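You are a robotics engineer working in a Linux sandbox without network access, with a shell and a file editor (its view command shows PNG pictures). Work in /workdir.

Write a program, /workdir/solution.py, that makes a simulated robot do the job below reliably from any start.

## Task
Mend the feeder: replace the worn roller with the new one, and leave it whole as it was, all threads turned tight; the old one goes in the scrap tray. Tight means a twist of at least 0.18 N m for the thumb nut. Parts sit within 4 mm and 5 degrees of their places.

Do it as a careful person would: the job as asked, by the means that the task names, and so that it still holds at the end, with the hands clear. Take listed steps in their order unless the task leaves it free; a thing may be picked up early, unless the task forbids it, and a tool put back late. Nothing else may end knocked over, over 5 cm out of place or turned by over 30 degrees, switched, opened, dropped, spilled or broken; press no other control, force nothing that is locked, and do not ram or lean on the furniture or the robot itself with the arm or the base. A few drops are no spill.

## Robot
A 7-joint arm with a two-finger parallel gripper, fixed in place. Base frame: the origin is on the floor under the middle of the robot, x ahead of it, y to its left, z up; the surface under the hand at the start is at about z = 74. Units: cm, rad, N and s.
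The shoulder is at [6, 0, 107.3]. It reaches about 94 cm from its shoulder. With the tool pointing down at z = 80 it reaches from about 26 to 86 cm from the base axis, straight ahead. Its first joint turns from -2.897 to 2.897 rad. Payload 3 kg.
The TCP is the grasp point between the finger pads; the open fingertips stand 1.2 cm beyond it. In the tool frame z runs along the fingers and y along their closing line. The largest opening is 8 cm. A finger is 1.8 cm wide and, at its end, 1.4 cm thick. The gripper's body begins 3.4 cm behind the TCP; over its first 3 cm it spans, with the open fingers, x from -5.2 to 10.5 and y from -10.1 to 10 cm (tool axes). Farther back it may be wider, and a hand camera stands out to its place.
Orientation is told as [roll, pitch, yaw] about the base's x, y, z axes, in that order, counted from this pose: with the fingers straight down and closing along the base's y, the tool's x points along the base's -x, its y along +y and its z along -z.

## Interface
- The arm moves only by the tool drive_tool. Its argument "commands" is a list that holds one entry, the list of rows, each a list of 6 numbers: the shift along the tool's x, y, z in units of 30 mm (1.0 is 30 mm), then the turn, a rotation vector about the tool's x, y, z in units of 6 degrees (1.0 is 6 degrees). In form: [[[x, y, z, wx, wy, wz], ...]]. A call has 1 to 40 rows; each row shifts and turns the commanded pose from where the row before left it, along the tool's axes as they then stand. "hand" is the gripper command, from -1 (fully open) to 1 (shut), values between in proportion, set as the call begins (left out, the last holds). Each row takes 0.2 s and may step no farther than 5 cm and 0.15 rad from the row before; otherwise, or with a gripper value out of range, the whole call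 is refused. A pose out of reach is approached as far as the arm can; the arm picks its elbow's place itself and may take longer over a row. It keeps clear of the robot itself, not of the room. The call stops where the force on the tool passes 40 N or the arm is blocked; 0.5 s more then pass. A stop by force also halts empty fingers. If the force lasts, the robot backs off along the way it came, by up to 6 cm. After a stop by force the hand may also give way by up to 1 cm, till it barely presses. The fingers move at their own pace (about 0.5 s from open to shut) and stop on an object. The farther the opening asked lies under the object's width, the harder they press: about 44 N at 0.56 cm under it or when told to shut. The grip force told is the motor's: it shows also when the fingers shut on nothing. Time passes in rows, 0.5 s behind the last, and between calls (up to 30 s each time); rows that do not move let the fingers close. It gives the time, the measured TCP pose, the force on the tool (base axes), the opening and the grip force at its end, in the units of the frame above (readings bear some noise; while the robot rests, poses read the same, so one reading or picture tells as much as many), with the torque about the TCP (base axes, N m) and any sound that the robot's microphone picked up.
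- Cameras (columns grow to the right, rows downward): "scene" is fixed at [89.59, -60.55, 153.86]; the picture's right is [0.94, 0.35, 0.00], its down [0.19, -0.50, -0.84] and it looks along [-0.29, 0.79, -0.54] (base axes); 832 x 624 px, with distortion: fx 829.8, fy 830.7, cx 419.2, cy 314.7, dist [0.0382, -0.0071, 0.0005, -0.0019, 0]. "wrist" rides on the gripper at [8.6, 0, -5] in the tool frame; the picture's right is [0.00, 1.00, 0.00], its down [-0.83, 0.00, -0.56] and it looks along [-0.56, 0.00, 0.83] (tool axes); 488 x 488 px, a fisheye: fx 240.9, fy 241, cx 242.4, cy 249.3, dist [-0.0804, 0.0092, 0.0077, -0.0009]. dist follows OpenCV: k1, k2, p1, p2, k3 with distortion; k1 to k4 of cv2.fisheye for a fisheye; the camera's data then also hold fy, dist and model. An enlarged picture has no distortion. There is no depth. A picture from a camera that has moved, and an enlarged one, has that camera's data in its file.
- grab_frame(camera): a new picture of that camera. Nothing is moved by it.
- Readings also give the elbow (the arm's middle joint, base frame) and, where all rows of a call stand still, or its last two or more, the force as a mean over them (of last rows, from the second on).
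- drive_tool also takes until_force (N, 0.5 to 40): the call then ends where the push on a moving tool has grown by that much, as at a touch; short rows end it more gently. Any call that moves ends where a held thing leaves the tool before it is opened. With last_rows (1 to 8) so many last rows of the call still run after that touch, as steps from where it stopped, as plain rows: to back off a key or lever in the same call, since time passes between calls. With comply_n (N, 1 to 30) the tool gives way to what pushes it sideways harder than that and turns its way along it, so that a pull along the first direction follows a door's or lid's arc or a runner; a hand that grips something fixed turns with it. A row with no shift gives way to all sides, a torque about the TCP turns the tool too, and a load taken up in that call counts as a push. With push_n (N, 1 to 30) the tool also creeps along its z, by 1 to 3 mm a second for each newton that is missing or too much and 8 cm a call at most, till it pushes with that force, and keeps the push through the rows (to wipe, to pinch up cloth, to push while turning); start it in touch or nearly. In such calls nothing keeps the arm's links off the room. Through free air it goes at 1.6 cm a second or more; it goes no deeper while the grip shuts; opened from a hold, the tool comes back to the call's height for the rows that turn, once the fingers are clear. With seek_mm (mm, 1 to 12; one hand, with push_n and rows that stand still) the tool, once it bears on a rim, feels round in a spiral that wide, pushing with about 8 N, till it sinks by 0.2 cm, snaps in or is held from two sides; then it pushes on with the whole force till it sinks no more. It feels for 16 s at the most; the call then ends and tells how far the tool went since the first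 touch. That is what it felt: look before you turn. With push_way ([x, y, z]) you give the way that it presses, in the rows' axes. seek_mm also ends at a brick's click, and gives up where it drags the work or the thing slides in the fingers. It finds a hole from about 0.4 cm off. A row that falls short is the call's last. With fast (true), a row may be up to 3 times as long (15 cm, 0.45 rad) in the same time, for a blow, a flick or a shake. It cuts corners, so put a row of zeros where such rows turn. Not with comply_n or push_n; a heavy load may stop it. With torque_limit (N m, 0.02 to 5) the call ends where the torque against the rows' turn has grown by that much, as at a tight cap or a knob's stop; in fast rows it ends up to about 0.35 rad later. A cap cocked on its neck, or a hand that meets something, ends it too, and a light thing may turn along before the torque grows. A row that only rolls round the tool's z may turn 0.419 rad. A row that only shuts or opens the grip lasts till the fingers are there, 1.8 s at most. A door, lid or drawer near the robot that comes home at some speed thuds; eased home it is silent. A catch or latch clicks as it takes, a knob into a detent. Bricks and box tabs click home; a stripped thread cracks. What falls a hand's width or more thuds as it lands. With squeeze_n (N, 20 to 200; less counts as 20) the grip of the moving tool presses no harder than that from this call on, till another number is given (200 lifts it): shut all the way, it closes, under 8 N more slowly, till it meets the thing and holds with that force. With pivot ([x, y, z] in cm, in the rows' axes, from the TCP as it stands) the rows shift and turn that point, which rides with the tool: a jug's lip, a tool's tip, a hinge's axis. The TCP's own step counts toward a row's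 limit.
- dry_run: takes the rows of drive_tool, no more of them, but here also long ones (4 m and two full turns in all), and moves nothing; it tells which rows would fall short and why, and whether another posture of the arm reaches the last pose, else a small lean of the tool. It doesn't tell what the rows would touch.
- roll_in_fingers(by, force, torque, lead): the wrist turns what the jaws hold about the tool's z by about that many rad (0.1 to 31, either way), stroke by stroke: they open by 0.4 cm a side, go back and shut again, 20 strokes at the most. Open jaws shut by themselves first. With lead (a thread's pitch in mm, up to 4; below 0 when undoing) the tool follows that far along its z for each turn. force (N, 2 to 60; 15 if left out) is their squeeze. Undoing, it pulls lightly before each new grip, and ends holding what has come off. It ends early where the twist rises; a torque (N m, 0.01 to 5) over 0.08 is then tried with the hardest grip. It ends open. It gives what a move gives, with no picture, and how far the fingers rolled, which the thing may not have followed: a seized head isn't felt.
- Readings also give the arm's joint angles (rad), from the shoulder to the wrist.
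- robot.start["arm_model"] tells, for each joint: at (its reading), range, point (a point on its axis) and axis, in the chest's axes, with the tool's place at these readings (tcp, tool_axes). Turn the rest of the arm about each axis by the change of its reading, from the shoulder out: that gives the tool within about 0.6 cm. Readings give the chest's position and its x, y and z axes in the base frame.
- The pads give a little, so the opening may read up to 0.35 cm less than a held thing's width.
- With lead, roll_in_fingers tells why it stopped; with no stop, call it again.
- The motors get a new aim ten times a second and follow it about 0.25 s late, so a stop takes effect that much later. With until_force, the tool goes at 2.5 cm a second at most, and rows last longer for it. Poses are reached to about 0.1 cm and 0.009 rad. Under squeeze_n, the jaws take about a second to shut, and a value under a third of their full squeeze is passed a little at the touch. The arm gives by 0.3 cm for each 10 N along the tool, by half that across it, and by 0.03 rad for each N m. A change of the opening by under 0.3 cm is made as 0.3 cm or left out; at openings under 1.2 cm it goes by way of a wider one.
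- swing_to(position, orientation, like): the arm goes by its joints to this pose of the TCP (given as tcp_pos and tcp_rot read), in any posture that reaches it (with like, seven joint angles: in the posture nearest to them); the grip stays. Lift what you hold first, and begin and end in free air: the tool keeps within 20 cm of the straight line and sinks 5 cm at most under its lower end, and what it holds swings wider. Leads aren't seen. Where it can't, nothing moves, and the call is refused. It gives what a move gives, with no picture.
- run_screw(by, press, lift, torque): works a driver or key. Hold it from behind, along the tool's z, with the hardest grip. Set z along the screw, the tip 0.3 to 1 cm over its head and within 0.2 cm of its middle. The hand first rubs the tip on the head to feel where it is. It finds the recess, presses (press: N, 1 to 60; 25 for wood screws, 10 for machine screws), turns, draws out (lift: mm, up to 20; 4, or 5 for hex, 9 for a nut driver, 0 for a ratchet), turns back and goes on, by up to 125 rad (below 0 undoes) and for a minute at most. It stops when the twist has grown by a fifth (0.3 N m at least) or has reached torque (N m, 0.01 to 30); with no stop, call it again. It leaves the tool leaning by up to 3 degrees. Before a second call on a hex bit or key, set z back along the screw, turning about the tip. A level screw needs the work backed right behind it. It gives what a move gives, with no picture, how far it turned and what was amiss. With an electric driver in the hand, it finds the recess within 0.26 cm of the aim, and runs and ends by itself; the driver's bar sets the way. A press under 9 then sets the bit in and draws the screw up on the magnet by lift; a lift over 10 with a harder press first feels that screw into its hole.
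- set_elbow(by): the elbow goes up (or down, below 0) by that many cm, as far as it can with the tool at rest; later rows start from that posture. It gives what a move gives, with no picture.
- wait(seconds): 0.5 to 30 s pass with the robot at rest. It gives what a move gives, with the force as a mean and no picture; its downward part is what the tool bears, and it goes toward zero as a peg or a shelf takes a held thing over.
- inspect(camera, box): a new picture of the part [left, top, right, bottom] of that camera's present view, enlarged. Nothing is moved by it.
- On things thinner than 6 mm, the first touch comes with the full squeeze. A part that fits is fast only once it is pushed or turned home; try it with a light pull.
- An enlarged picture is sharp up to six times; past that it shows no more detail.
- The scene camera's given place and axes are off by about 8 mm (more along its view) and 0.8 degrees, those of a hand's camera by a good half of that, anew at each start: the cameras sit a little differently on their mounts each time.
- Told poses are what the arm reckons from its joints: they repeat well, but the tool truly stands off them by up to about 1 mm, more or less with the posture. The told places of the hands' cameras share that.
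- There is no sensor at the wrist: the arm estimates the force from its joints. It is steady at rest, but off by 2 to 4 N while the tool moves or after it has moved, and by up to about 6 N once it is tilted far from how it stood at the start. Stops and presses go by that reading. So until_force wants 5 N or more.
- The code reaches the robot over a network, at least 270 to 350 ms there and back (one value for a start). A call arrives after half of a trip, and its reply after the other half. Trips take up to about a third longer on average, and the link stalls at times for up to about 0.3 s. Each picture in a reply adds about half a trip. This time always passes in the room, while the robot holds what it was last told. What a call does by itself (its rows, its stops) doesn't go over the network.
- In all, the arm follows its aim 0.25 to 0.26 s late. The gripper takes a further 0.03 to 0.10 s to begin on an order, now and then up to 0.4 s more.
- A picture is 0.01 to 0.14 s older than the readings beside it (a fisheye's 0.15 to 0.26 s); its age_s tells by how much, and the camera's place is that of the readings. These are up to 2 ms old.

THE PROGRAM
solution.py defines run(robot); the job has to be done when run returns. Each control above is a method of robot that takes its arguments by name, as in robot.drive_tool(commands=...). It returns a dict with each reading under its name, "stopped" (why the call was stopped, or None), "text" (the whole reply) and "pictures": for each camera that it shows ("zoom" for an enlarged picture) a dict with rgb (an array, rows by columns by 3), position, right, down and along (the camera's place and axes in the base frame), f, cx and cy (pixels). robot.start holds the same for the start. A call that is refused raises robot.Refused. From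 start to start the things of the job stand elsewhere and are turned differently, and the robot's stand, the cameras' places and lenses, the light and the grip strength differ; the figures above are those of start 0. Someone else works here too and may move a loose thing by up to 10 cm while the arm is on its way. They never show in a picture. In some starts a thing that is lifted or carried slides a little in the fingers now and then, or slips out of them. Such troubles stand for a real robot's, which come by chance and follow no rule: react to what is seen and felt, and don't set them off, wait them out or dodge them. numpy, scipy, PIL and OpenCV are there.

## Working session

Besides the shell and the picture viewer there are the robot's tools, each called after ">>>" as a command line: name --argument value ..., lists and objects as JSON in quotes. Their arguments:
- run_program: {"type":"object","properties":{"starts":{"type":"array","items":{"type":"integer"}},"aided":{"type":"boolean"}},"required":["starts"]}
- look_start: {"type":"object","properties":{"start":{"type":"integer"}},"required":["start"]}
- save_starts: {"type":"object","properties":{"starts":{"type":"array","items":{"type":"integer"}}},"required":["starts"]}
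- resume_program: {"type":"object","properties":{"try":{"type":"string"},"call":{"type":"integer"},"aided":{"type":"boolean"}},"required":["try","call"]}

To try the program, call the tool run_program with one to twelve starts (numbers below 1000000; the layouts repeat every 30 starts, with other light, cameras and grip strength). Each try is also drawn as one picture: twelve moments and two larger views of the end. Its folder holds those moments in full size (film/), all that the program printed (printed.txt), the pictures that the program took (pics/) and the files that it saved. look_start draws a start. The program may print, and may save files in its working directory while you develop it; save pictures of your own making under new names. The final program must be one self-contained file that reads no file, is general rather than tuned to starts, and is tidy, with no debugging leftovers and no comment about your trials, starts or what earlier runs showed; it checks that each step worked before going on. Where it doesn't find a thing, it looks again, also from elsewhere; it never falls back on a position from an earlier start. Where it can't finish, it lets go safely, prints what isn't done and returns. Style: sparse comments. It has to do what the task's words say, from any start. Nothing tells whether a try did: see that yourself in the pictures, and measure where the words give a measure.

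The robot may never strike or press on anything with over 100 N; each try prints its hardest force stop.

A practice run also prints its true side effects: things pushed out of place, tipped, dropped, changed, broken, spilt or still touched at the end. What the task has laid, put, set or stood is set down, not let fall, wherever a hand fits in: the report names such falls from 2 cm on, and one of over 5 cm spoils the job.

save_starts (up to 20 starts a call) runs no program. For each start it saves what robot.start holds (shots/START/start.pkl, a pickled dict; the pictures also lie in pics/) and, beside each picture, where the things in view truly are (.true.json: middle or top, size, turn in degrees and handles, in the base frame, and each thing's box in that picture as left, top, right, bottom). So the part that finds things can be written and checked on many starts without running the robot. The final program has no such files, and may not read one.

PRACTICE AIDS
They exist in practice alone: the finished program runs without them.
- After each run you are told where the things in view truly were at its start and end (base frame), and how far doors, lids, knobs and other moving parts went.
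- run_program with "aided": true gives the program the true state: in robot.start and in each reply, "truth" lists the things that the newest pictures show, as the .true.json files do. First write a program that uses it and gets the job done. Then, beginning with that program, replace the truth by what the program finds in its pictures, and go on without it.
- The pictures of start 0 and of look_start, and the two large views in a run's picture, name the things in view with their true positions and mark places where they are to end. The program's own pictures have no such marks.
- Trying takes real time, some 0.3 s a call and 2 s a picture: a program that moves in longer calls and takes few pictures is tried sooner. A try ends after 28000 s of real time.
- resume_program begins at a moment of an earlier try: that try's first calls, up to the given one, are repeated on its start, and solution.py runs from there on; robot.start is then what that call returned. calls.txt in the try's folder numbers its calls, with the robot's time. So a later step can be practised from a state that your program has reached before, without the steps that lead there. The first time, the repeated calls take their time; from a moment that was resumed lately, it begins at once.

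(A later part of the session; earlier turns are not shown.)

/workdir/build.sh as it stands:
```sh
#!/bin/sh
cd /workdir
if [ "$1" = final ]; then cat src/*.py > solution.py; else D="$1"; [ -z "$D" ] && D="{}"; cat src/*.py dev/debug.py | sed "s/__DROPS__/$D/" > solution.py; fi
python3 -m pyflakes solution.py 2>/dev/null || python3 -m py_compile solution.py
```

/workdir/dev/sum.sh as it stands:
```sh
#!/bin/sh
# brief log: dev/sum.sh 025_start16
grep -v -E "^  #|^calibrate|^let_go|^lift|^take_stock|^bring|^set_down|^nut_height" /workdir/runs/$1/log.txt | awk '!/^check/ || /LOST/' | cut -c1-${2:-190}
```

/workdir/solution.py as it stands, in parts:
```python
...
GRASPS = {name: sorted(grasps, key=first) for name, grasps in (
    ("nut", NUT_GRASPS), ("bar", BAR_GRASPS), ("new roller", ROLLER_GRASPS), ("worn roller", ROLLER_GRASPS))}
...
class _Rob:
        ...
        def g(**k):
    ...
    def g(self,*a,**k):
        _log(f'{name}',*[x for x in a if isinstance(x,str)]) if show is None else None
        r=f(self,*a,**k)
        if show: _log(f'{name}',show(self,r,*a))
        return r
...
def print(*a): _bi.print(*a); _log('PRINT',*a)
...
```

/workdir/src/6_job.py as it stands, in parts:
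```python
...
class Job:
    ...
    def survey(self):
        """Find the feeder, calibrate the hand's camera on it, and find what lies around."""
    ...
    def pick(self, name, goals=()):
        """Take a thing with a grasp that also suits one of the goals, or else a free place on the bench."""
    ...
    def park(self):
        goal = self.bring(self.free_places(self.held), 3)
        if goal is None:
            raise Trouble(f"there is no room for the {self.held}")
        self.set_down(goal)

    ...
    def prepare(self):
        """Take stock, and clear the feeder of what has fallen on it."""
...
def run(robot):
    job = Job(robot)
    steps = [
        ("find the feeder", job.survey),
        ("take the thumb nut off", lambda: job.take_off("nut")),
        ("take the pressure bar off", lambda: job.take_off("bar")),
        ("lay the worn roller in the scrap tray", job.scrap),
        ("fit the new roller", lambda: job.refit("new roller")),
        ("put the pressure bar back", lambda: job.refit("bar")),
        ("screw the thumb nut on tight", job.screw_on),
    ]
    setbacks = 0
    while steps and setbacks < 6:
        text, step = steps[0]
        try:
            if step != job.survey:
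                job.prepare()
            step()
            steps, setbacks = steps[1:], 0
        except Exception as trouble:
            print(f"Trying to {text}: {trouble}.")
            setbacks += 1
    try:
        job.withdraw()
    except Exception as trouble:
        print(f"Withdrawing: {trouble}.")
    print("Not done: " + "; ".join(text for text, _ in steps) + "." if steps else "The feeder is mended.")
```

```bash
cd /workdir && for r in 077_start520 078_start610; do sh dev/sum.sh $r | grep -E "^(search new|plan|PRINT|feel)" | cut -c1-200 | head -30; grep -A7 "^draw_out" runs/$r/log.txt | grep "#" | cut -c1-200 | head -14; done
```

```text
search new roller [-28.61  22.11   1.96] x[1.   0.02 0.01] z[-0.01  0.14  0.99] TRUE [-28.03  21.96   2.  ] yaw 1 tilt 159 z [73.4, 78.6]
plan new roller None 0.4s
PRINT Trying to fit the new roller: the hand cannot get at the new roller.
search new roller [-28.79  21.55   1.98] x[ 1.    0.02 -0.  ] z[-0.01  0.47  0.88] TRUE [-28.23  21.46   2.  ] yaw 1 tilt 142 z [73.2, 78.8]
plan new roller None 0.3s
PRINT Trying to fit the new roller: the hand cannot get at the new roller.
search new roller [-29.    21.1    1.94] x[1.   0.01 0.  ] z[-0.01  0.09  1.  ] TRUE [-28.43  20.96   2.  ] yaw 1 tilt 128 z [73.2, 78.8]
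plan new roller None 0.3s
PRINT Trying to fit the new roller: the hand cannot get at the new roller.
search new roller [-28.96  19.55   1.93] x[1.   0.02 0.  ] z[-0.    0.14  0.99] TRUE [-28.33  19.36   2.  ] yaw 1 tilt 83 z [73.7, 78.2]
plan new roller cost 9.0 at [0.  0.  1.9] z [-0. -0. -1.] open 7.8 tool [-28.95  18.54   3.55] lean 32 w -1.03 0.4s
plan new roller cost 9.0 at [0.  0.  1.9] z [-0. -0. -1.] open 7.8 tool [-28.97  18.54   3.55] lean 32 w -1.03 0.4s
feel new roller share 0.95 best 0.95 of 1 tool-in-thing [0.04 0.06 1.85] z[ 0.   -0.05 -1.  ] at [-29.01  19.59   3.43] x[1.   0.02 0.  ] z[ 0.01 -0.57  0.82]
feel new roller share 0.93 best 0.93 of 1 tool-in-thing [0.13 0.1  2.21] z[ 0.    0.01 -1.  ] at [ 23.96 -11.21   4.74] x[ 1. -0.  0.] z[-0.   -0.06  1.  ]
plan new roller cost 0.6 at [-0.06  0.    0.6 ] z [ 0.1  -0.   -0.99] open 6.4 tool [ 23.97 -11.13   2.59] lean 9 w 1.22 0.1s
plan new roller cost 0.6 at [-0.06  0.    0.6 ] z [ 0.1  -0.   -0.99] open 6.4 tool [ 23.98 -11.16   2.59] lean 9 w 1.22 0.1s
feel new roller share 0.74 best 0.74 of 1 tool-in-thing [-0.04 -0.13  0.6 ] z[ 0.1  0.  -1. ] at [ 24.06 -10.99   3.5 ] x[ 1.   -0.01  0.01] z[-0.01 -0.13  0.99]
feel new roller share 0.84 best 0.84 of 1 tool-in-thing [-0.1  -0.07  0.62] z[ 0.15 -0.   -0.99] at [-0.03 -0.03 10.23] x[ 1.    0.01 -0.05] z[ 0.05 -0.12  0.99]
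feel new roller share 0.73 best 0.73 of 1 tool-in-thing [-0.1  -0.08  0.62] z[ 0.16 -0.   -0.99] at [-0.02  0.02  4.48] x[ 1. -0. -0.] z[ 0.   -0.12  0.99]
plan bar cost 0.0 at [0.   0.   2.15] z [ 0. -0. -1.] open 4.2 tool [ -6.12 -20.93   2.85] lean 0 w 0.76 0.0s
plan bar cost 0.0 at [0.   0.   2.15] z [ 0. -0. -1.] open 4.2 tool [ -6.09 -20.98   2.85] lean 0 w 0.77 0.0s
feel bar share 0.78 best 0.78 of 1 tool-in-thing [ 0.03 -0.09  2.16] z[ 0.  0. -1.] at [ -6.09 -20.92   2.25] x[ 1.  0. -0.] z[0. 0. 1.]
feel bar share 0.84 best 0.84 of 1 tool-in-thing [ 0.01 -0.04  2.19] z[-0.  0. -1.] at [ 0.03  0.01 11.53] x[1.   0.   0.01] z[-0.01 -0.    1.  ]
feel bar share 0.86 best 0.86 of 1 tool-in-thing [ 0.07 -0.1   2.17] z[-0.  0. -1.] at [-0.05  0.04  7.57] x[ 1.  0. -0.] z[ 0. -0.  1.]
plan nut cost 0.0 at [0.  0.  0.5] z [ 0. -0. -1.] open 5.5 tool [  9.04 -13.08   1.39] lean 2 w -0.01 0.3s
plan nut cost 0.0 at [0.  0.  0.5] z [ 0. -0. -1.] open 5.5 tool [  8.98 -13.01   1.39] lean 2 w 0.00 0.3s
feel nut share 0.91 best 0.91 of 1 tool-in-thing [-0.04 -0.03  0.58] z[-0.03 -0.   -1.  ] at [  8.96 -13.08   2.39] x[ 0.53 -0.85 -0.  ] z[ 0. -0.  1.]
feel nut share 0.82 best 0.82 of 1 tool-in-thing [-0.06  0.01  0.51] z[-0.03 -0.   -1.  ] at [ 8.78 -0.05 11.76] x[ 0.5  -0.87  0.  ] z[-0.  0.  1.]
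feel nut share 0.83 best 0.83 of 1 tool-in-thing [ 0.02 -0.    0.63] z[-0.02 -0.   -1.  ] at [8.79 0.09 9.9 ] x[ 0.5  -0.87 -0.01] z[ 0.   -0.01  1.  ]
PRINT The feeder is mended.
  #79 t902.2 drive 4 {'hand': -1.0} -> [ 0.04 -7.98 25.95] lean 0 w 1.65 F[-0.3, -0.4, 0.5] Mz -0.29 w7.96 g0.1 J[-0.2  0.2  0.1  2.  -0.   0.9 -2.4]  
  #80 t906.2 drive 12  -> [-22.93  17.     7.4 ] lean 17 w 0.84 F[-1.5, 0.3, -0.3] Mz -0.24 w7.96 g0.0 J[ 0.2  1.2  0.1  0.9 -0.1  0.8 -1.6]  
  #81 t907.9 drive 1  -> [-23.15  16.86   7.32] lean 17 w 0.83 F[-0.3, -0.3, 0.3] Mz -0.23 w7.96 g0.1 J[ 0.2  1.2  0.1  0.9 -0.1  0.8 -1.6]  
  #82 t908.9 drive 1  -> [-23.12  16.87   7.32] lean 17 w 0.83 F[0.1, -0.2, 0.7] Mz -0.19 w7.96 g0.0 J[ 0.2  1.2  0.1  0.9 -0.1  0.8 -1.6]  
  #83 t910.0 drive 1  -> [-23.17  16.87   7.42] lean 17 w 0.83 F[0.3, 0.0, 0.6] Mz -0.2 w7.96 g0.1 J[ 0.2  1.2  0.1  0.9 -0.1  0.8 -1.6]  
  #84 t913.8 drive 15 {'until_force': 7} -> [-23.22  17.05   3.67] lean 18 w 0.83 F[-1.3, -0.3, 6.3] Mz -0.18 w7.96 g0.1 J[ 0.2  1.3  0.1  0.8 -0.1  0.7 -1.6]  
  #85 t917.3 drive 13 {'until_force': 15} -> [-24.98  12.36   3.42] lean 18 w 0.80 F[0.0, 1.1, 0.2] Mz -0.25 w7.96 g0.1 J[ 0.2  1.1  0.1  1.2 -0.1  0.5 -1.5]  
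  #106 t984.7 drive 4 {'hand': -1.0} -> [-27.79   7.7   14.05] lean 0 w -2.13 F[0.5, 0.6, -0.2] Mz -0.24 w7.96 g0.1 J[ 0.7  1.  -0.6  1.1  0.6  1.2  1.1]  
  #107 t991.4 drive 26  -> [-23.27  16.33  14.04] lean 17 w 0.84 F[0.1, 0.4, 0.0] Mz -0.15 w7.96 g0.0 J[ 0.4  1.1 -0.2  1.   0.3  0.8 -1.7]  
  #108 t992.8 drive 2  -> [-23.17  16.36   7.47] lean 17 w 0.84 F[0.9, -0.9, 1.2] Mz -0.13 w7.96 g0.1 J[ 0.3  1.2 -0.2  0.9  0.3  0.7 -1.7]  
  #109 t996.6 drive 15 {'until_force': 7} -> [-23.21  16.51   3.59] lean 17 w 0.83 F[-0.9, -1.3, 6.6] Mz -0.26 w7.96 g0.4 J[ 0.3  1.3 -0.2  0.8  0.3  0.7 -1.7]  
  #110 t1000.0 drive 13 {'until_force': 15} -> [-25.    11.77   3.51] lean 17 w 0.80 F[1.0, 0.9, 0.0] Mz -0.17 w7.96 g0.1 J[ 0.4  1.1 -0.2  1.2  0.3  0.5 -1.7]  
  #111 t1002.8 drive 10 {'until_force': 15} -> [-25.03  11.77   7.46] lean 17 w 0.80 F[0.9, -0.4, 0.3] Mz -0.19 w7.96 g0.0 J[ 0.4  1.  -0.2  1.3  0.3  0.6 -1.7]  
  #132 t1075.1 drive 4 {'hand': -1.0} -> [-28.2    8.25  13.98] lean 0 w -2.13 F[-1.1, -0.6, 0.7] Mz -0.21 w7.96 g0.0 J[ 0.6  1.  -0.5  1.1  0.4  1.1  1.2]  
search new roller [-30.64  22.36   2.08] x[-0.95  0.32 -0.  ] z[0.03 0.11 0.99] TRUE [-31.01  22.36   2.  ] yaw 162 tilt 41 z [73.2, 78.8]
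plan new roller None 0.5s
PRINT Trying to fit the new roller: the hand cannot get at the new roller.
search new roller [-31.1   21.     1.98] x[-0.95  0.31 -0.01] z[0.04 0.12 0.99] TRUE [-31.41  20.96   2.  ] yaw 162 tilt 83 z [73.7, 78.2]
plan new roller None 0.4s
PRINT Trying to fit the new roller: the hand cannot get at the new roller.
search new roller [-31.58  19.23   2.01] x[-0.97  0.24 -0.01] z[0.02 0.11 0.99] TRUE [-31.92  19.16   2.  ] yaw 166 tilt 128 z [73.2, 78.8]
plan new roller cost 9.0 at [0.  0.  1.9] z [-0. -0. -1.] open 7.8 tool [-31.89  18.     3.42] lean 42 w 1.83 0.5s
plan new roller cost 9.0 at [0.  0.  1.9] z [-0. -0. -1.] open 7.8 tool [-31.88  17.98   3.42] lean 42 w 1.83 0.5s
feel new roller share 0.94 best 0.94 of 1 tool-in-thing [-0.06 -0.14  1.99] z[-0.    0.07 -1.  ] at [-31.59  19.23   3.44] x[-0.97  0.24 -0.01] z[-0.17 -0.7   0.7 ]
feel new roller share 0.9 best 0.9 of 1 tool-in-thing [ 0.13 -0.45  2.5 ] z[-0.    0.12 -0.99] at [ 23.8  -10.75   4.49] x[ 1.  0. -0.] z[ 0.   -0.07  1.  ]
plan new roller cost 0.6 at [-0.06  0.    0.6 ] z [ 0.1  -0.   -0.99] open 6.4 tool [ 24.02 -11.16   2.59] lean 9 w 1.23 0.1s
plan new roller cost 0.6 at [-0.06  0.    0.6 ] z [ 0.1  -0.   -0.99] open 6.4 tool [ 24.02 -11.22   2.59] lean 9 w 1.23 0.1s
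feel new roller share 0.78 best 0.78 of 1 tool-in-thing [-0.09 -0.09  0.66] z[ 0.1   0.   -0.99] at [ 24.09 -11.15   3.57] x[ 1.   -0.    0.01] z[-0.01 -0.12  0.99]
feel new roller share 0.79 best 0.79 of 1 tool-in-thing [-0.1  -0.06  0.68] z[ 0.1 -0.  -1. ] at [-0.01 -0.02 10.22] x[ 1.  0. -0.] z[ 0.   -0.12  0.99]
feel new roller share 0.77 best 0.77 of 1 tool-in-thing [-0.14 -0.04  0.62] z[ 0.11 -0.   -0.99] at [0.09 0.   4.55] x[ 1. -0. -0.] z[-0.   -0.12  0.99]
plan bar cost 0.0 at [0.   0.   2.15] z [ 0. -0. -1.] open 4.2 tool [ -5.89 -20.83   2.85] lean 0 w 0.77 0.0s
plan bar cost 0.0 at [0.   0.   2.15] z [ 0. -0. -1.] open 4.2 tool [ -5.94 -20.9    2.85] lean 0 w 0.77 0.0s
feel bar share 0.8 best 0.8 of 1 tool-in-thing [-0.02 -0.08  2.15] z[ 0. -0. -1.] at [ -5.93 -20.77   2.03] x[ 1.  0. -0.] z[ 0. -0.  1.]
feel bar share 0.78 best 0.78 of 1 tool-in-thing [-0.04 -0.09  2.1 ] z[ 0. -0. -1.] at [-0.02  0.02 11.59] x[ 1.   -0.01 -0.  ] z[ 0. -0.  1.]
feel bar share 0.75 best 0.75 of 1 tool-in-thing [ 0.04 -0.09  2.5 ] z[ 0. -0. -1.] at [-0.08  0.02  7.58] x[ 1. -0. -0.] z[ 0. -0.  1.]
plan nut cost 0.5 at [-0.06  0.    0.67] z [ 0.17 -0.   -0.98] open 5.5 tool [  9.09 -12.97   1.55] lean 8 w -0.21 0.3s
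plan nut cost 0.5 at [-0.06  0.    0.67] z [ 0.17 -0.   -0.98] open 5.5 tool [  9.01 -13.07   1.55] lean 8 w -0.20 0.3s
feel nut share 0.93 best 0.93 of 1 tool-in-thing [-0.07  0.04  0.73] z[ 0.15 -0.   -0.99] at [  8.98 -13.03   2.41] x[ 0.34 -0.94 -0.01] z[ 0.01 -0.01  1.  ]
feel nut share 0.82 best 0.82 of 1 tool-in-thing [-0.04  0.04  0.68] z[ 0.15 -0.   -0.99] at [ 8.76 -0.01 11.73] x[ 0.5  -0.87 -0.  ] z[ 0. -0.  1.]
feel nut share 0.85 best 0.85 of 1 tool-in-thing [-0.11  0.03  0.69] z[ 0.16 -0.   -0.99] at [ 8.76 -0.07  9.97] x[ 0.5  -0.87 -0.01] z[ 0.   -0.01  1.  ]
PRINT The feeder is mended.
  #79 t932.3 drive 4 {'hand': -1.0} -> [ 0.02 -7.98 26.  ] lean 0 w 1.65 F[0.5, 0.9, -0.6] Mz -0.27 w8.01 g0.1 J[-0.2  0.2  0.1  2.  -0.   0.9 -2.4]  
  #80 t936.8 drive 18  -> [-28.17  17.31   7.76] lean 23 w 0.30 F[0.4, -1.7, -1.0] Mz -0.09 w8.01 g0.1 J[ 0.3  1.3 -0.   0.8  0.   0.6 -1.1]  
  #81 t937.8 drive 1  -> [-28.17  17.28   7.63] lean 23 w 0.30 F[-1.0, -1.1, -1.2] Mz -0.18 w8.01 g0.1 J[ 0.3  1.3 -0.   0.8  0.   0.6 -1.1]  
  #82 t938.9 drive 1  -> [-28.12  17.18   7.7 ] lean 23 w 0.30 F[-1.1, -1.4, -1.6] Mz -0.06 w8.01 g0.1 J[ 0.3  1.2 -0.   0.9  0.   0.6 -1.1]  
  #83 t943.0 drive 15 {'until_force': 7} -> [-28.25  17.26   3.88] lean 23 w 0.29 F[0.3, 0.6, -1.2] Mz -0.13 w8.01 g0.1 J[ 0.3  1.4 -0.   0.7  0.   0.6 -1.1] stopped in row 15: the force on the tool c
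  #84 t944.3 drive 2 {'until_force': 7} -> [-28.2   17.25   3.85] lean 23 w 0.30 F[-0.2, -0.4, 4.9] Mz -0.13 w8.01 g0.0 J[ 0.3  1.4 -0.   0.7  0.   0.6 -1.1]  
  #85 t947.7 drive 13 {'until_force': 15} -> [-29.77  12.43   3.67] lean 23 w 0.27 F[1.7, -0.5, -1.3] Mz -0.11 w8.01 g0.1 J[ 0.3  1.1 -0.   1.2  0.   0.4 -1. ]  
  #106 t1020.2 drive 4 {'hand': -1.0} -> [-29.66   6.77  14.  ] lean 0 w -2.13 F[0.8, -0.1, -1.2] Mz -0.26 w8.01 g0.1 J[ 0.7  1.  -0.7  1.1  0.6  1.2  1.1]  
  #107 t1025.7 drive 23  -> [-28.6   16.24   7.54] lean 23 w 0.31 F[-0.8, -0.8, -2.0] Mz -0.05 w8.01 g0.0 J[ 0.4  1.2 -0.2  0.9  0.3  0.6 -1.2]  
  #108 t1029.8 drive 15 {'until_force': 7} -> [-28.52  16.25   3.77] lean 23 w 0.31 F[-0.4, -1.6, 0.0] Mz -0.04 w8.01 g0.1 J[ 0.4  1.3 -0.2  0.9  0.3  0.6 -1.2] stopped in row 15: the force on the too
  #109 t1031.0 drive 2 {'until_force': 7} -> [-28.54  16.24   3.76] lean 23 w 0.30 F[0.1, -1.5, 6.0] Mz -0.16 w8.01 g0.0 J[ 0.4  1.3 -0.2  0.9  0.3  0.6 -1.2]  
  #110 t1034.5 drive 13 {'until_force': 15} -> [-28.61  11.19   3.57] lean 23 w 0.28 F[0.6, -1.4, -2.0] Mz -0.18 w8.01 g0.1 J[ 0.5  1.1 -0.2  1.3  0.4  0.4 -1.3]  
  #111 t1037.3 drive 10 {'until_force': 15} -> [-28.65  11.17   7.47] lean 23 w 0.28 F[0.8, -0.9, -3.0] Mz -0.28 w8.01 g0.0 J[ 0.5  1.  -0.2  1.3  0.3  0.4 -1.2]  
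```

```bash
cd /workdir && grep -n -B6 -A6 -E "passed 40|force on the tool (passed|rose|went)|blocked" runs/078_start610/log.txt | cut -c1-250 | head -50; grep -o "stopped in row [0-9]*: .\{30\}" runs/078_start610/log.txt | sed 's/row [0-9]*//' | sort | uniq -c
```

```text
376-  #245 t1335.6 drive 1  -> [ 8.76 -0.01 10.25] lean 0 w -2.96 F[0.3, 0.0, -1.5] Mz -0.28 w4.79 g0.1 J[ 0.3  0.8 -0.6  1.7  0.5  0.8  1.9]  
377-  #246 t1386.2 roll_  {'by': 12.57} -> [ 8.86 -0.15  9.92] lean 0 w -2.96 F[-0.7, 0.5, 0.4] Mz -0.14 w4.76 g0.0 J[ 0.2  0.7 -0.5  1.7  0.5  0.8  1.9]  ['fingers rolled: 12.566']
378-  #247 pic wrist
379-check nut shown 0.83 share 0.82 res 0.82 [ 8.8  -0.    9.48] x[ 1. -0.  0.] z[-0.  0.  1.] rival [0.82][0.82]  TRUE [ 8.95 -0.21  9.4 ] yaw -2 tilt 0 z [82.5, 84.3]
380-nut_height 0.28
381-  #248 t1388.1 drive 1  -> [8.87 0.03 9.92] lean 0 w -2.96 F[1.1, 1.6, 2.0] Mz -0.11 w4.76 g0.1 J[ 0.2  0.7 -0.5  1.7  0.4  0.8  1.9]  
382:  #249 t1443.2 roll_  {'by': 12.57} -> [ 8.82 -0.15  9.61] lean 1 w -1.89 F[4.9, 0.1, -1.9] Mz -0.15 w3.08 g40.3 J[ 0.   0.7 -0.3  1.7  0.3  0.8  0.9] the force on the tool passed its limit at 40 N (the readings ['stops so far: 1, the hardest at 
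383-  #250 t1444.8 drive 4 {'hand': -0.2} -> [ 8.86 -0.24  9.61] lean 1 w -1.89 F[1.9, -0.9, 1.1] Mz -0.1 w4.78 g0.2 J[ 0.   0.7 -0.3  1.7  0.3  0.8  0.9]  ['stops so far: 1, the hardest at 40 N']
384-  #251 t1449.4 drive 19  -> [ 8.83 -0.11  9.62] lean 0 w 0.46 F[1.0, -1.4, 0.4] Mz -0.17 w4.78 g0.1 J[-0.4  0.7  0.2  1.7 -0.2  0.7 -1.2]  ['stops so far: 1, the hardest at 40 N']
385-  #252 t1450.5 drive 1  -> [8.81 0.04 9.63] lean 0 w 0.45 F[-0.5, -1.1, 0.9] Mz -0.12 w4.78 g0.1 J[-0.4  0.7  0.2  1.7 -0.2  0.8 -1.2]  ['stops so far: 1, the hardest at 40 N']
386-  #253 t1452.1 drive 4  -> [8.81 0.04 9.63] lean 0 w 0.45 F[-0.6, -1.1, 0.5] Mz -0.12 w4.78 g0.0 J[-0.4  0.7  0.2  1.7 -0.2  0.8 -1.2]  ['stops so far: 1, the hardest at 40 N']
387-  #254 t1453.9 drive 4 {'hand': 1.0} -> [ 8.76 -0.06  9.66] lean 0 w 0.45 F[-4.6, -0.3, 1.6] Mz -0.07 w3.13 g39.7 J[-0.4  0.7  0.2  1.7 -0.2  0.8 -1.2]  ['stops so far: 1, the hardest at 40 N']
388-  #255 t1455.0 drive 1  -> [ 8.76 -0.05  9.66] lean 0 w 0.42 F[0.5, 0.2, -1.0] Mz -0.04 w3.13 g39.7 J[-0.4  0.7  0.2  1.7 -0.2  0.8 -1.1]  ['stops so far: 1, the hardest at 40 N']
      8 stopped in : the force on the tool changed 
```

```bash
cd /workdir && sed -i 's/setbacks < 6/setbacks < 8/' src/6_job.py && ./build.sh && cat >> solution.py <<'E'

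def run(robot):
    job=Job(_Rob(robot)); job.survey(); job.prepare()
    full=GRASPS['new roller']
    for size in (1.0,3.05,1.0,3.05):
        GRASPS['new roller']=[g for g in full if g.size==size and abs(g.tool[0,2])>0.45]
        try:
            job.prepare(); job.pick('new roller'); job.park(); print(size,'ok')
        except Exception as e: print(size,e)
E
```

```text
(no output)
```

>>> run_program --starts '[28,16]' --aided true

```text
start 28: the program ran to its end; ended at 340 s after 146 calls; force stops 0; side effects: none; picture: runs/079_start28/film.png
truly, at the start (base frame, cm): new roller middle [88.3, 29.5, 76.0], turned -57.0 degrees; pressure bar middle [76.5, 0.0, 82.5], turned -90.0 degrees; thumb nut middle [76.5, -8.8, 83.2], turned -90.0 degrees; worn roller middle [76.5, -0.5, 78.5], turned -90.0 degrees; scrap tray top [71.1, -25.0, 74.4], turned -119.0 degrees; roller cradle middle [73.8, 22.9, 75.8], turned -126.0 degrees
truly, at the end (base frame, cm): new roller middle [61.4, -6.6, 76.0], turned -89.0 degrees; pressure bar middle [76.5, 0.0, 82.5], turned -90.0 degrees; thumb nut middle [76.5, -8.8, 83.2], turned -90.0 degrees; worn roller middle [76.5, -0.5, 78.5], turned -90.0 degrees; scrap tray top [71.1, -25.0, 74.4], turned -119.0 degrees; scrap tray middle [71.1, -25.0, 75.7], turned -119.0 degrees; leaflet middle [99.1, -2.3, 87.3], turned -90.0 degrees; roller cradle middle [73.8, 22.9, 75.8], turned -126.0 degrees
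1.0 the hand cannot get at the new roller
3.05 the hand cannot get at the new roller
1.0 ok
3.05 ok

start 16: the program ran to its end; ended at 334 s after 147 calls; force stops 0; side effects: none; picture: runs/079_start16/film.png
truly, at the start (base frame, cm): new roller middle [81.8, 29.5, 76.0], turned -107.0 degrees; pressure bar middle [71.5, 0.0, 82.5], turned -90.0 degrees; thumb nut middle [71.5, -8.8, 83.2], turned -90.0 degrees; worn roller middle [71.5, -0.5, 78.5], turned -90.0 degrees; scrap tray top [65.5, -24.0, 74.4], turned -88.0 degrees
truly, at the end (base frame, cm): new roller middle [53.8, 2.9, 76.0], turned -57.0 degrees; pressure bar middle [71.5, 0.0, 82.5], turned -90.0 degrees; thumb nut middle [71.5, -8.8, 83.2], turned -90.0 degrees; worn roller middle [71.5, -0.5, 78.5], turned -90.0 degrees; scrap tray middle [65.5, -24.0, 75.7], turned -88.0 degrees; roller cradle middle [60.8, 23.3, 75.8], turned -85.0 degrees; leaflet middle [94.9, -9.8, 87.3], turned -98.0 degrees
1.0 the hand cannot get at the new roller
3.05 ok
1.0 ok
3.05 the new roller slipped out of the fingers
```

```bash
cd /workdir && for r in 079_start28 079_start16; do sh dev/sum.sh $r | grep -E "^(search new|plan|PRINT|feel)" | cut -c1-200 | head -30; done
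```

```text
search new roller [-29.83  11.59   1.94] x[ 0.84  0.55 -0.01] z[ 0.32 -0.47  0.82] TRUE [-29.39  11.8    2.  ] yaw 33 tilt 0 z [74.0, 78.0]
plan new roller None 0.1s
PRINT 1.0 the hand cannot get at the new roller
search new roller [-26.94   7.12   2.  ] x[0.84 0.55 0.  ] z[ 0.01 -0.02  1.  ] TRUE [-26.51   7.29   2.  ] yaw 34 tilt 153 z [73.3, 78.7]
plan new roller None 0.1s
PRINT 3.05 the hand cannot get at the new roller
search new roller [-26.5    6.4    1.97] x[ 0.87  0.49 -0.  ] z[-0.02  0.04  1.  ] TRUE [-26.01   6.59   2.  ] yaw 29 tilt 171 z [73.7, 78.3]
plan new roller cost 20.8 at [-5.45  0.    0.26] z [ 0.5  -0.   -0.87] open 1.7 tool [-31.23   3.71   2.24] lean 31 w 0.89 0.1s
plan new roller cost 20.8 at [-5.45  0.    0.26] z [ 0.5  -0.   -0.87] open 1.7 tool [-31.21   3.68   2.24] lean 31 w 0.89 0.2s
feel new roller share 0.92 best 0.92 of 1 tool-in-thing [-5.47 -0.1   0.17] z[ 0.5   0.   -0.87] at [-26.45   6.46   4.41] x[ 0.87  0.49 -0.01] z[ 0.07 -0.1   0.99]
feel new roller share 0.92 best 0.92 of 1 tool-in-thing [-5.41 -0.12  0.16] z[ 0.5  -0.   -0.87] at [ -6.14 -13.05   5.04] x[1. 0. 0.] z[-0.   -0.12  0.99]
PRINT 1.0 ok
plan new roller cost 20.0 at [6.55 0.   0.26] z [-0.5  -0.   -0.87] open 5.4 tool [  0.54 -13.17   2.26] lean 31 w 0.82 0.2s
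plan new roller cost 20.0 at [6.55 0.   0.26] z [-0.5  -0.   -0.87] open 5.4 tool [  0.39 -13.13   2.26] lean 31 w 0.82 0.2s
feel new roller share 0.69 best 0.69 of 1 tool-in-thing [ 6.67 -0.09  0.28] z[-0.5   0.   -0.86] at [ -6.23 -13.05   4.46] x[1.   0.   0.01] z[-0.01 -0.12  0.99]
feel new roller share 0.64 best 0.64 of 1 tool-in-thing [ 6.7  -0.11  0.28] z[-0.51  0.   -0.86] at [  3.01 -15.06   4.92] x[1. 0. 0.] z[-0. -0.  1.]
feel new roller share 0.59 best 0.59 of 1 tool-in-thing [ 6.74 -0.15  0.29] z[-0.5   0.   -0.86] at [  5.99 -14.98   5.01] x[ 1. -0.  0.] z[-0.   -0.12  0.99]
PRINT 3.05 ok
search new roller [-29.91  10.41   1.97] x[ 0.96 -0.29  0.  ] z[0.01 0.06 1.  ] TRUE [-29.45  10.42   2.  ] yaw -17 tilt 0 z [74.0, 78.0]
plan new roller None 0.1s
PRINT 1.0 the hand cannot get at the new roller
search new roller [-27.56   8.15   1.94] x[ 0.99  0.17 -0.  ] z[0.   0.01 1.  ] TRUE [-27.15   8.32   2.  ] yaw 10 tilt 23 z [73.4, 78.6]
plan new roller cost 20.0 at [ 6.55 -0.    0.26] z [-0.5   0.   -0.87] open 5.4 tool [-21.1    9.26   2.19] lean 30 w -2.44 0.2s
plan new roller cost 20.0 at [ 6.55 -0.    0.26] z [-0.5   0.   -0.87] open 5.4 tool [-21.09   9.25   2.19] lean 30 w -2.44 0.2s
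feel new roller share 0.91 best 0.91 of 1 tool-in-thing [6.55 0.05 0.09] z[-0.52 -0.   -0.86] at [-27.58   8.19   3.38] x[0.99 0.16 0.02] z[-0.02  0.    1.  ]
feel new roller share 0.91 best 0.91 of 1 tool-in-thing [ 6.58 -0.09 -0.04] z[-0.52 -0.   -0.85] at [ -0.01 -13.2    4.89] x[-1.    0.    0.01] z[ 0.01 -0.    1.  ]
PRINT 3.05 ok
plan new roller cost 20.0 at [-5.45  0.    0.26] z [ 0.5  -0.   -0.87] open 3.4 tool [  5.45 -12.99   2.26] lean 30 w -2.26 0.2s
plan new roller cost 20.0 at [-5.45  0.    0.26] z [ 0.5  -0.   -0.87] open 3.4 tool [  5.45 -12.96   2.26] lean 30 w -2.26 0.2s
feel new roller share 0.89 best 0.89 of 1 tool-in-thing [-5.46 -0.08  0.29] z[ 0.51  0.   -0.86] at [  0.12 -13.05   9.42] x[-1.    0.   -0.02] z[-0.02 -0.    1.  ]
feel new roller share 0.9 best 0.9 of 1 tool-in-thing [-5.44 -0.07  0.27] z[ 0.51  0.   -0.86] at [  0.05 -17.01   5.01] x[-1.  0.  0.] z[0.   0.12 0.99]
feel new roller share 0.88 best 0.88 of 1 tool-in-thing [-5.5   0.15  0.25] z[ 0.52  0.   -0.86] at [ -2.97 -17.13   4.99] x[ 1.  0. -0.] z[0. 0. 1.]
PRINT 1.0 ok
plan new roller cost 20.0 at [ 6.61 -0.    0.21] z [-0.71  0.   -0.71] open 5.4 tool [  3.64 -16.93   2.21] lean 45 w -2.29 0.2s
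plan new roller cost 20.0 at [ 6.61 -0.    0.21] z [-0.71  0.   -0.71] open 5.4 tool [  3.6  -16.9    2.21] lean 45 w -2.28 0.2s
feel new roller share 0.77 best 0.77 of 1 tool-in-thing [6.48 0.02 0.37] z[-0.69 -0.   -0.72] at [ -2.97 -16.9    3.38] x[ 1.   -0.   -0.01] z[0.01 0.   1.  ]
PRINT 3.05 the new roller slipped out of the fingers
```

```bash
cd /workdir && ./build.sh final && awk 'length>120{print FILENAME": "FNR}' solution.py; grep -n -E "DEBUG|_log|pickle|open\(['\"]" solution.py; sed -n '/^ROLLER_GRASPS/,/^NUT_GRASPS/p;/^def best_stroke/,/^# ----/p;/^def suspects/,/^def attitudes/p' solution.py; cp solution.py dev/final_v7.py; rm -rf dev/src_v7; cp -r src dev/src_v7
```

```text
def suspects(views, name, cue, feeder, things):
    """The middles of patches on and around the feeder where a part may lie."""
    ticks = [span(50, 0.7), span(40, 0.7) - 5, np.arange(-3.0, 14.0, 0.7)]
    points = carry(feeder, grid(*ticks))
    field = agreement(views, cue, points, things) * (norm(points[:, :2], axis=1) < 105)
    volume = field.reshape([len(t) for t in ticks])
    smooth = ndimage.gaussian_filter(volume, 1.0)
    found = []
    for peak in peaks(volume, LOOKS[name].radius / 0.7, 6):
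        labels = ndimage.label(smooth > 0.4 * smooth.flat[peak])[0].ravel()
        patch = (labels == labels[peak]) & (norm(points - points[peak], axis=1) < length(name))
        middle = np.average(points[patch], 0, field[patch] + 1e-6)
        borne = middle[2] < BENCH + 6 or (np.abs(carry(inv(feeder), middle)[:2]) < (16, 12)).all()
        if borne and all(norm(middle - other) > 3 for other in found):
            found.append(middle)
    return found[:3]


def attitudes(views, name, cue, point, things, count=4):
ROLLER_GRASPS = with_openings(4.0, [
    (abs(x) / 2 + abs(pitch - 6) / 10 + yaw / 360 + rise, hold((x, 0, 0), yaw, pitch, rise))
    for x in (0, -1.3, 1.3, -2.4, 2.4) for yaw in (0, 180) for pitch in (6, 15, 24, 32, -6, -15, -24)
    for rise in (0.3, 0.6)
]) + [Grasp(9.0, hold((0, 0, 0), yaw, 0, 1.9), 6.8, 7.8) for yaw in (90, -90)] + [
    grasp for x, size in ((-5.3, 1.0), (6.4, 3.05)) for grasp in with_openings(size, [
        (20, hold((x, 0, 0), yaw, pitch, 0.3)) for yaw in (0, 180) for pitch in range(-45, 46, 15)])
]
NUT_GRASPS = with_openings(3.1, [
def best_stroke(arm, name, start, things):
    """The opening, the tool's pose and the stroke with which a fingertip draws a part into the open; or None."""
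    skin, part = carry(start, thing_skin(name)), [(SOLIDS[name], start)]
    middle = skin.mean(0)

    def openness(stroke):
        far = max(norm(middle + stroke - arm.shoulder) - 85, 0)
        return sum(clearance(skin + t * stroke, things, 2.0) for t in (0.2, 0.5, 1)) - 2 * far

    def lowered(tool):
        for _ in range(8):
            points = carry(tool, tips)
            tool = raised(tool, -min(clearance(points, part), room_for(points, things, 3.0) - 0.5))
        return tool

    def rate(tool, stroke):
        aside = np.cross(UP, stroke)
        slips = np.array([-stroke, stroke, stroke - aside, stroke + aside]) / 16
        back, ahead, left, right = (clearance(carry(tool, tips) + slip, part) for slip in slips)
        miss = max(ahead, left, right)
        if miss > 0.1 or ahead > back + 0.05 or abs(left - right) > 0.15 + back - ahead:
            return np.inf
        shifts = (4 * UP, 0, stroke / 4, stroke / 2, stroke)
        room = min(room_for(carry(tool, hand) + shift, things, 0.8) for shift in shifts)
        return arm.strain(tool) + crowding(room) + 30 * miss - openness(stroke)

    strokes = sorted((5 * np.array([np.cos(a), np.sin(a), 0]) for a in rad(np.arange(0, 360, 20))), key=openness)[-5:]
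    spots = middle + grid(span(8.5, 0.5), span(8.5, 0.5), [skin[:, 2].max() + 1.5 - middle[2]])
    spots = [spot for spot in spots if norm((skin - spot)[:, :2], axis=1).min() < 1.8]
    best = (np.inf, None)
    for (width, lean), yaw in product(STROKE_LEANS, (90, 60, 120, 30, 150, 0, 180, -30, -60)):
        hand = hand_skin(width)
        tips = hand[hand[:, 2] > -1]
        turned = pose(turn=UP * bearing(middle - arm.shoulder)) @ upright((0, 0, 0), rad(yaw), (0, -rad(lean), 0))
        turned = turned @ pose((0, np.sign(yaw) * width / 2, 0))
        tools = [lowered(T) for T in (shifted(turned, spot) for spot in spots) if arm.strain(T) < np.inf]
        best = min([best, *[(rate(*plan), (width, *plan)) for plan in product(tools, strokes)]], key=first)
        if best[1] is not None and lean == 0:
            break
    return best[1]


# ---------------------------------------------------------------- the job
```

>>> run_program --starts '[612,613,614,615,616,617,618,619,620,621,622,623]'

```text
start 612: the program ran to its end; ended at 858 s after 283 calls; force stops 0; side effects: none; picture: runs/080_start612/film.png
truly, at the start (base frame, cm): new roller middle [38.7, 64.5, 76.0], turned -134.0 degrees; pressure bar middle [57.6, 50.6, 82.5], turned -45.0 degrees; thumb nut middle [63.9, 44.3, 83.2], turned -45.0 degrees; worn roller middle [58.0, 50.2, 78.5], turned -45.0 degrees; scrap tray top [71.0, 25.6, 74.4], turned -66.0 degrees; scrap tray middle [71.0, 25.6, 75.7], turned -66.0 degrees
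truly, at the end (base frame, cm): new roller middle [58.1, 50.2, 78.5], turned -45.0 degrees; pressure bar middle [57.7, 50.6, 82.5], turned -45.0 degrees; thumb nut middle [63.9, 44.3, 83.2], turned -90.0 degrees; worn roller middle [70.9, 25.4, 76.4], turned -66.0 degrees; scrap tray top [71.1, 25.6, 74.4], turned -66.0 degrees; leaflet middle [75.8, 63.3, 87.3], turned -45.0 degrees
The feeder is mended.

start 613: the program ran to its end; ended at 982 s after 325 calls; force stops 0; side effects: none; picture: runs/080_start613/film.png
truly, at the start (base frame, cm): new roller middle [50.0, 33.4, 76.0], turned -14.0 degrees; pressure bar middle [61.2, 47.0, 82.5], turned -45.0 degrees; thumb nut middle [67.4, 40.8, 83.2], turned -45.0 degrees; worn roller middle [61.5, 46.7, 78.5], turned -45.0 degrees; scrap tray top [81.7, 26.1, 74.4], turned -48.0 degrees; roller cradle middle [41.2, 55.6, 75.8], turned -56.0 degrees
truly, at the end (base frame, cm): new roller middle [61.5, 46.7, 78.5], turned -45.0 degrees; pressure bar middle [61.2, 47.0, 82.5], turned -45.0 degrees; thumb nut middle [67.4, 40.8, 83.2], turned -87.0 degrees; worn roller middle [82.1, 26.3, 76.4], turned -48.0 degrees; scrap tray top [81.7, 26.1, 74.4], turned -48.0 degrees; roller cradle middle [41.2, 55.6, 75.8], turned -56.0 degrees; leaflet middle [83.6, 56.3, 87.3], turned -53.0 degrees
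Trying to fit the new roller: the new roller slipped out of the fingers.
The feeder is mended.

start 614: the program ran to its end; ended at 943 s after 330 calls; force stops 0; side effects: none; picture: runs/080_start614/film.png
truly, at the start (base frame, cm): new roller middle [80.3, 8.9, 76.0], turned 27.0 degrees; pressure bar middle [71.5, -5.0, 82.5], turned -90.0 degrees; thumb nut middle [71.5, -13.8, 83.2], turned -90.0 degrees; worn roller middle [71.5, -5.5, 78.5], turned -90.0 degrees; scrap tray top [60.9, -24.2, 74.4], turned -61.0 degrees; scrap tray middle [60.9, -24.2, 75.7], turned -61.0 degrees
truly, at the end (base frame, cm): new roller middle [71.5, -5.5, 78.5], turned -90.0 degrees; pressure bar middle [71.5, -5.0, 82.5], turned -90.0 degrees; thumb nut middle [71.5, -13.8, 83.2], turned 162.0 degrees; worn roller middle [60.7, -24.5, 76.4], turned 118.0 degrees; scrap tray top [61.0, -24.2, 74.4], turned -61.0 degrees; leaflet middle [98.1, -2.3, 87.3], turned -91.0 degrees; roller cradle middle [69.2, 20.4, 75.8], turned -106.0 degrees; scrap tray middle [61.0, -24.2, 75.7], turned -61.0 degrees
The feeder is mended.

start 615: the program ran to its end; ended at 1097 s after 390 calls; force stops 0; side effects: none; picture: runs/080_start615/film.png
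truly, at the start (base frame, cm): new roller middle [58.9, 8.6, 76.0], turned 33.0 degrees; pressure bar middle [71.5, -5.0, 82.5], turned -90.0 degrees; thumb nut middle [71.5, -13.8, 83.2], turned -90.0 degrees; worn roller middle [71.5, -5.5, 78.5], turned -90.0 degrees; scrap tray top [77.3, -31.1, 74.4], turned -71.0 degrees; scrap tray middle [77.3, -31.1, 75.7], turned -71.0 degrees
truly, at the end (base frame, cm): new roller middle [71.5, -5.4, 78.5], turned -90.0 degrees; pressure bar middle [71.5, -5.0, 82.5], turned -90.0 degrees; thumb nut middle [71.5, -13.8, 83.2], turned -92.0 degrees; worn roller middle [77.3, -31.2, 76.4], turned -71.0 degrees; scrap tray top [77.3, -31.1, 74.4], turned -71.0 degrees; leaflet middle [94.2, 5.5, 87.3], turned -84.0 degrees; roller cradle middle [72.7, 20.7, 75.8], turned -114.0 degrees
Trying to take the thumb nut off: the nut slipped out of the fingers.
Trying to screw the thumb nut on tight: the nut slipped out of the fingers.
The feeder is mended.

start 616: the program ran to its end; ended at 883 s after 284 calls; force stops 0; side effects: none; picture: runs/080_start616/film.png
truly, at the start (base frame, cm): new roller middle [81.8, 29.5, 76.0], turned -107.0 degrees; pressure bar middle [71.5, 0.0, 82.5], turned -90.0 degrees; thumb nut middle [71.5, -8.8, 83.2], turned -90.0 degrees; worn roller middle [71.5, -0.5, 78.5], turned -90.0 degrees; scrap tray top [65.5, -24.0, 74.4], turned -88.0 degrees; roller cradle middle [60.8, 23.2, 75.8], turned -85.0 degrees
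truly, at the end (base frame, cm): new roller middle [71.5, -0.5, 78.5], turned -90.0 degrees; pressure bar middle [71.5, 0.0, 82.5], turned -90.0 degrees; thumb nut middle [71.5, -8.8, 83.2], turned -115.0 degrees; worn roller middle [65.8, -24.1, 76.4], turned -88.0 degrees; scrap tray top [65.5, -24.0, 74.4], turned -88.0 degrees; roller cradle middle [60.8, 23.2, 75.8], turned -85.0 degrees; leaflet middle [94.9, -9.8, 87.3], turned -98.0 degrees
The feeder is mended.

start 617: the program ran to its end; ended at 892 s after 291 calls; force stops 0; side effects: none; picture: runs/080_start617/film.png
truly, at the start (base frame, cm): new roller middle [55.8, 14.0, 76.0], turned 41.0 degrees; pressure bar middle [71.5, 5.0, 82.5], turned -90.0 degrees; thumb nut middle [71.5, -3.8, 83.2], turned -90.0 degrees; worn roller middle [71.5, 4.5, 78.5], turned -90.0 degrees; scrap tray top [61.6, -20.9, 74.4], turned -112.0 degrees
truly, at the end (base frame, cm): new roller middle [71.5, 4.6, 78.5], turned -90.0 degrees; pressure bar middle [71.5, 5.1, 82.5], turned -90.0 degrees; thumb nut middle [71.5, -3.8, 83.2], turned -121.0 degrees; worn roller middle [61.3, -20.9, 76.4], turned -112.0 degrees; scrap tray top [61.6, -20.9, 74.4], turned -112.0 degrees; leaflet middle [94.6, -1.5, 87.3], turned -99.0 degrees; roller cradle middle [74.5, 32.8, 75.8], turned -58.0 degrees
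The feeder is mended.

start 618: the program ran to its end; ended at 838 s after 260 calls; force stops 0; side effects: none; picture: runs/080_start618/film.png
truly, at the start (base frame, cm): new roller middle [37.3, 58.9, 76.0], turned -172.0 degrees; pressure bar middle [54.1, 61.2, 82.5], turned -45.0 degrees; thumb nut middle [60.3, 54.9, 83.2], turned -45.0 degrees; worn roller middle [54.4, 60.8, 78.5], turned -45.0 degrees; scrap tray top [62.6, 41.1, 74.4], turned -10.0 degrees
truly, at the end (base frame, cm): new roller middle [54.5, 60.8, 78.5], turned -45.0 degrees; pressure bar middle [54.2, 61.2, 82.5], turned -45.0 degrees; thumb nut middle [60.3, 54.9, 83.2], turned -76.0 degrees; worn roller middle [62.5, 41.1, 76.4], turned 170.0 degrees; scrap tray top [62.7, 41.2, 74.4], turned -10.0 degrees; leaflet middle [66.8, 79.9, 87.3], turned -46.0 degrees; roller cradle middle [32.9, 75.4, 75.8], turned -54.0 degrees; scrap tray middle [62.7, 41.2, 75.7], turned -10.0 degrees
The feeder is mended.

start 619: the program ran to its end; ended at 952 s after 330 calls; force stops 0; side effects: none; picture: runs/080_start619/film.png
truly, at the start (base frame, cm): new roller middle [41.2, 61.9, 76.0], turned 140.0 degrees; pressure bar middle [64.7, 50.6, 82.5], turned -45.0 degrees; thumb nut middle [70.9, 44.3, 83.2], turned -45.0 degrees; worn roller middle [65.1, 50.2, 78.5], turned -45.0 degrees; scrap tray top [75.9, 28.9, 74.4], turned -67.0 degrees
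truly, at the end (base frame, cm): new roller middle [65.1, 50.1, 78.5], turned -45.0 degrees; pressure bar middle [64.7, 50.5, 82.5], turned -45.0 degrees; thumb nut middle [70.9, 44.3, 83.2], turned -95.0 degrees; worn roller middle [76.2, 28.9, 76.4], turned -67.0 degrees; scrap tray top [75.8, 28.9, 74.4], turned -67.0 degrees; roller cradle middle [51.8, 68.3, 75.8], turned -38.0 degrees; leaflet middle [84.5, 65.4, 87.3], turned -39.0 degrees
Trying to screw the thumb nut on tight: the fingers do not get round the nut.
Trying to screw the thumb nut on tight: the fingers do not get round the nut.
The feeder is mended.

start 620: the program ran to its end; ended at 963 s after 329 calls; force stops 0; side effects: none; picture: runs/080_start620/film.png
truly, at the start (base frame, cm): new roller middle [59.4, 25.3, 76.0], turned 66.0 degrees; pressure bar middle [71.5, -5.0, 82.5], turned -90.0 degrees; thumb nut middle [71.5, -13.8, 83.2], turned -90.0 degrees; worn roller middle [71.5, -5.5, 78.5], turned -90.0 degrees; scrap tray top [72.0, -29.1, 74.4], turned -70.0 degrees
truly, at the end (base frame, cm): new roller middle [71.4, -5.6, 78.5], turned -90.0 degrees; pressure bar middle [71.5, -5.0, 82.5], turned -90.0 degrees; thumb nut middle [71.5, -13.8, 83.2], turned -128.0 degrees; worn roller middle [72.4, -29.0, 76.4], turned -69.0 degrees; scrap tray top [72.0, -29.1, 74.4], turned -70.0 degrees; leaflet middle [94.9, -10.0, 87.3], turned -88.0 degrees
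The feeder is mended.

start 621: the program ran to its end; ended at 848 s after 269 calls; force stops 0; side effects: none; picture: runs/080_start621/film.png
truly, at the start (base frame, cm): new roller middle [56.2, 60.2, 76.0], turned 49.0 degrees; pressure bar middle [61.2, 47.0, 82.5], turned -45.0 degrees; thumb nut middle [67.4, 40.8, 83.2], turned -45.0 degrees; worn roller middle [61.5, 46.7, 78.5], turned -45.0 degrees; scrap tray top [79.5, 29.6, 74.4], turned -45.0 degrees
truly, at the end (base frame, cm): new roller middle [61.5, 46.7, 78.5], turned -45.0 degrees; pressure bar middle [61.1, 47.1, 82.5], turned -45.0 degrees; thumb nut middle [67.4, 40.8, 83.2], turned -90.0 degrees; worn roller middle [79.4, 29.4, 76.4], turned -45.0 degrees; scrap tray top [79.5, 29.6, 74.4], turned -45.0 degrees; leaflet middle [83.3, 54.7, 87.3], turned -48.0 degrees; roller cradle middle [44.1, 66.4, 75.8], turned -54.0 degrees
The feeder is mended.

start 622: the program ran to its end; ended at 907 s after 283 calls; force stops 0; side effects: none; picture: runs/080_start622/film.png
truly, at the start (base frame, cm): new roller middle [55.0, 45.2, 76.0], turned -97.0 degrees; pressure bar middle [71.5, 35.0, 82.5], turned -90.0 degrees; thumb nut middle [71.5, 26.2, 83.2], turned -90.0 degrees; worn roller middle [71.5, 34.5, 78.5], turned -90.0 degrees; scrap tray top [85.2, 8.6, 74.4], turned -81.0 degrees
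truly, at the end (base frame, cm): new roller middle [71.5, 34.4, 78.5], turned -90.0 degrees; pressure bar middle [71.5, 35.0, 82.5], turned -90.0 degrees; thumb nut middle [71.5, 26.2, 83.2], turned 76.0 degrees; worn roller middle [85.3, 8.5, 76.4], turned -81.0 degrees; scrap tray top [85.2, 8.6, 74.4], turned -81.0 degrees; leaflet middle [94.9, 42.6, 87.3], turned -92.0 degrees; roller cradle middle [67.9, 56.5, 75.8], turned -62.0 degrees
Trying to lay the worn roller in the scrap tray: the worn roller slipped out of the fingers.
The feeder is mended.

start 623: the program ran to its end; ended at 854 s after 259 calls; force stops 0; side effects: none; picture: runs/080_start623/film.png
truly, at the start (base frame, cm): new roller middle [73.8, 24.3, 76.0], turned -15.0 degrees; pressure bar middle [71.5, 10.0, 82.5], turned -90.0 degrees; thumb nut middle [71.5, 1.2, 83.2], turned -90.0 degrees; worn roller middle [71.5, 9.5, 78.5], turned -90.0 degrees; scrap tray top [67.2, -17.5, 74.4], turned -74.0 degrees; scrap tray middle [67.2, -17.5, 75.7], turned -74.0 degrees
truly, at the end (base frame, cm): new roller middle [71.5, 9.4, 78.5], turned -90.0 degrees; pressure bar middle [71.5, 10.1, 82.5], turned -90.0 degrees; thumb nut middle [71.5, 1.2, 83.2], turned -117.0 degrees; worn roller middle [67.5, -17.4, 76.4], turned -74.0 degrees; scrap tray top [67.2, -17.4, 74.4], turned -74.0 degrees; leaflet middle [96.5, 14.3, 87.3], turned -88.0 degrees; roller cradle middle [65.6, 36.7, 75.8], turned -92.0 degrees
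The feeder is mended.
```

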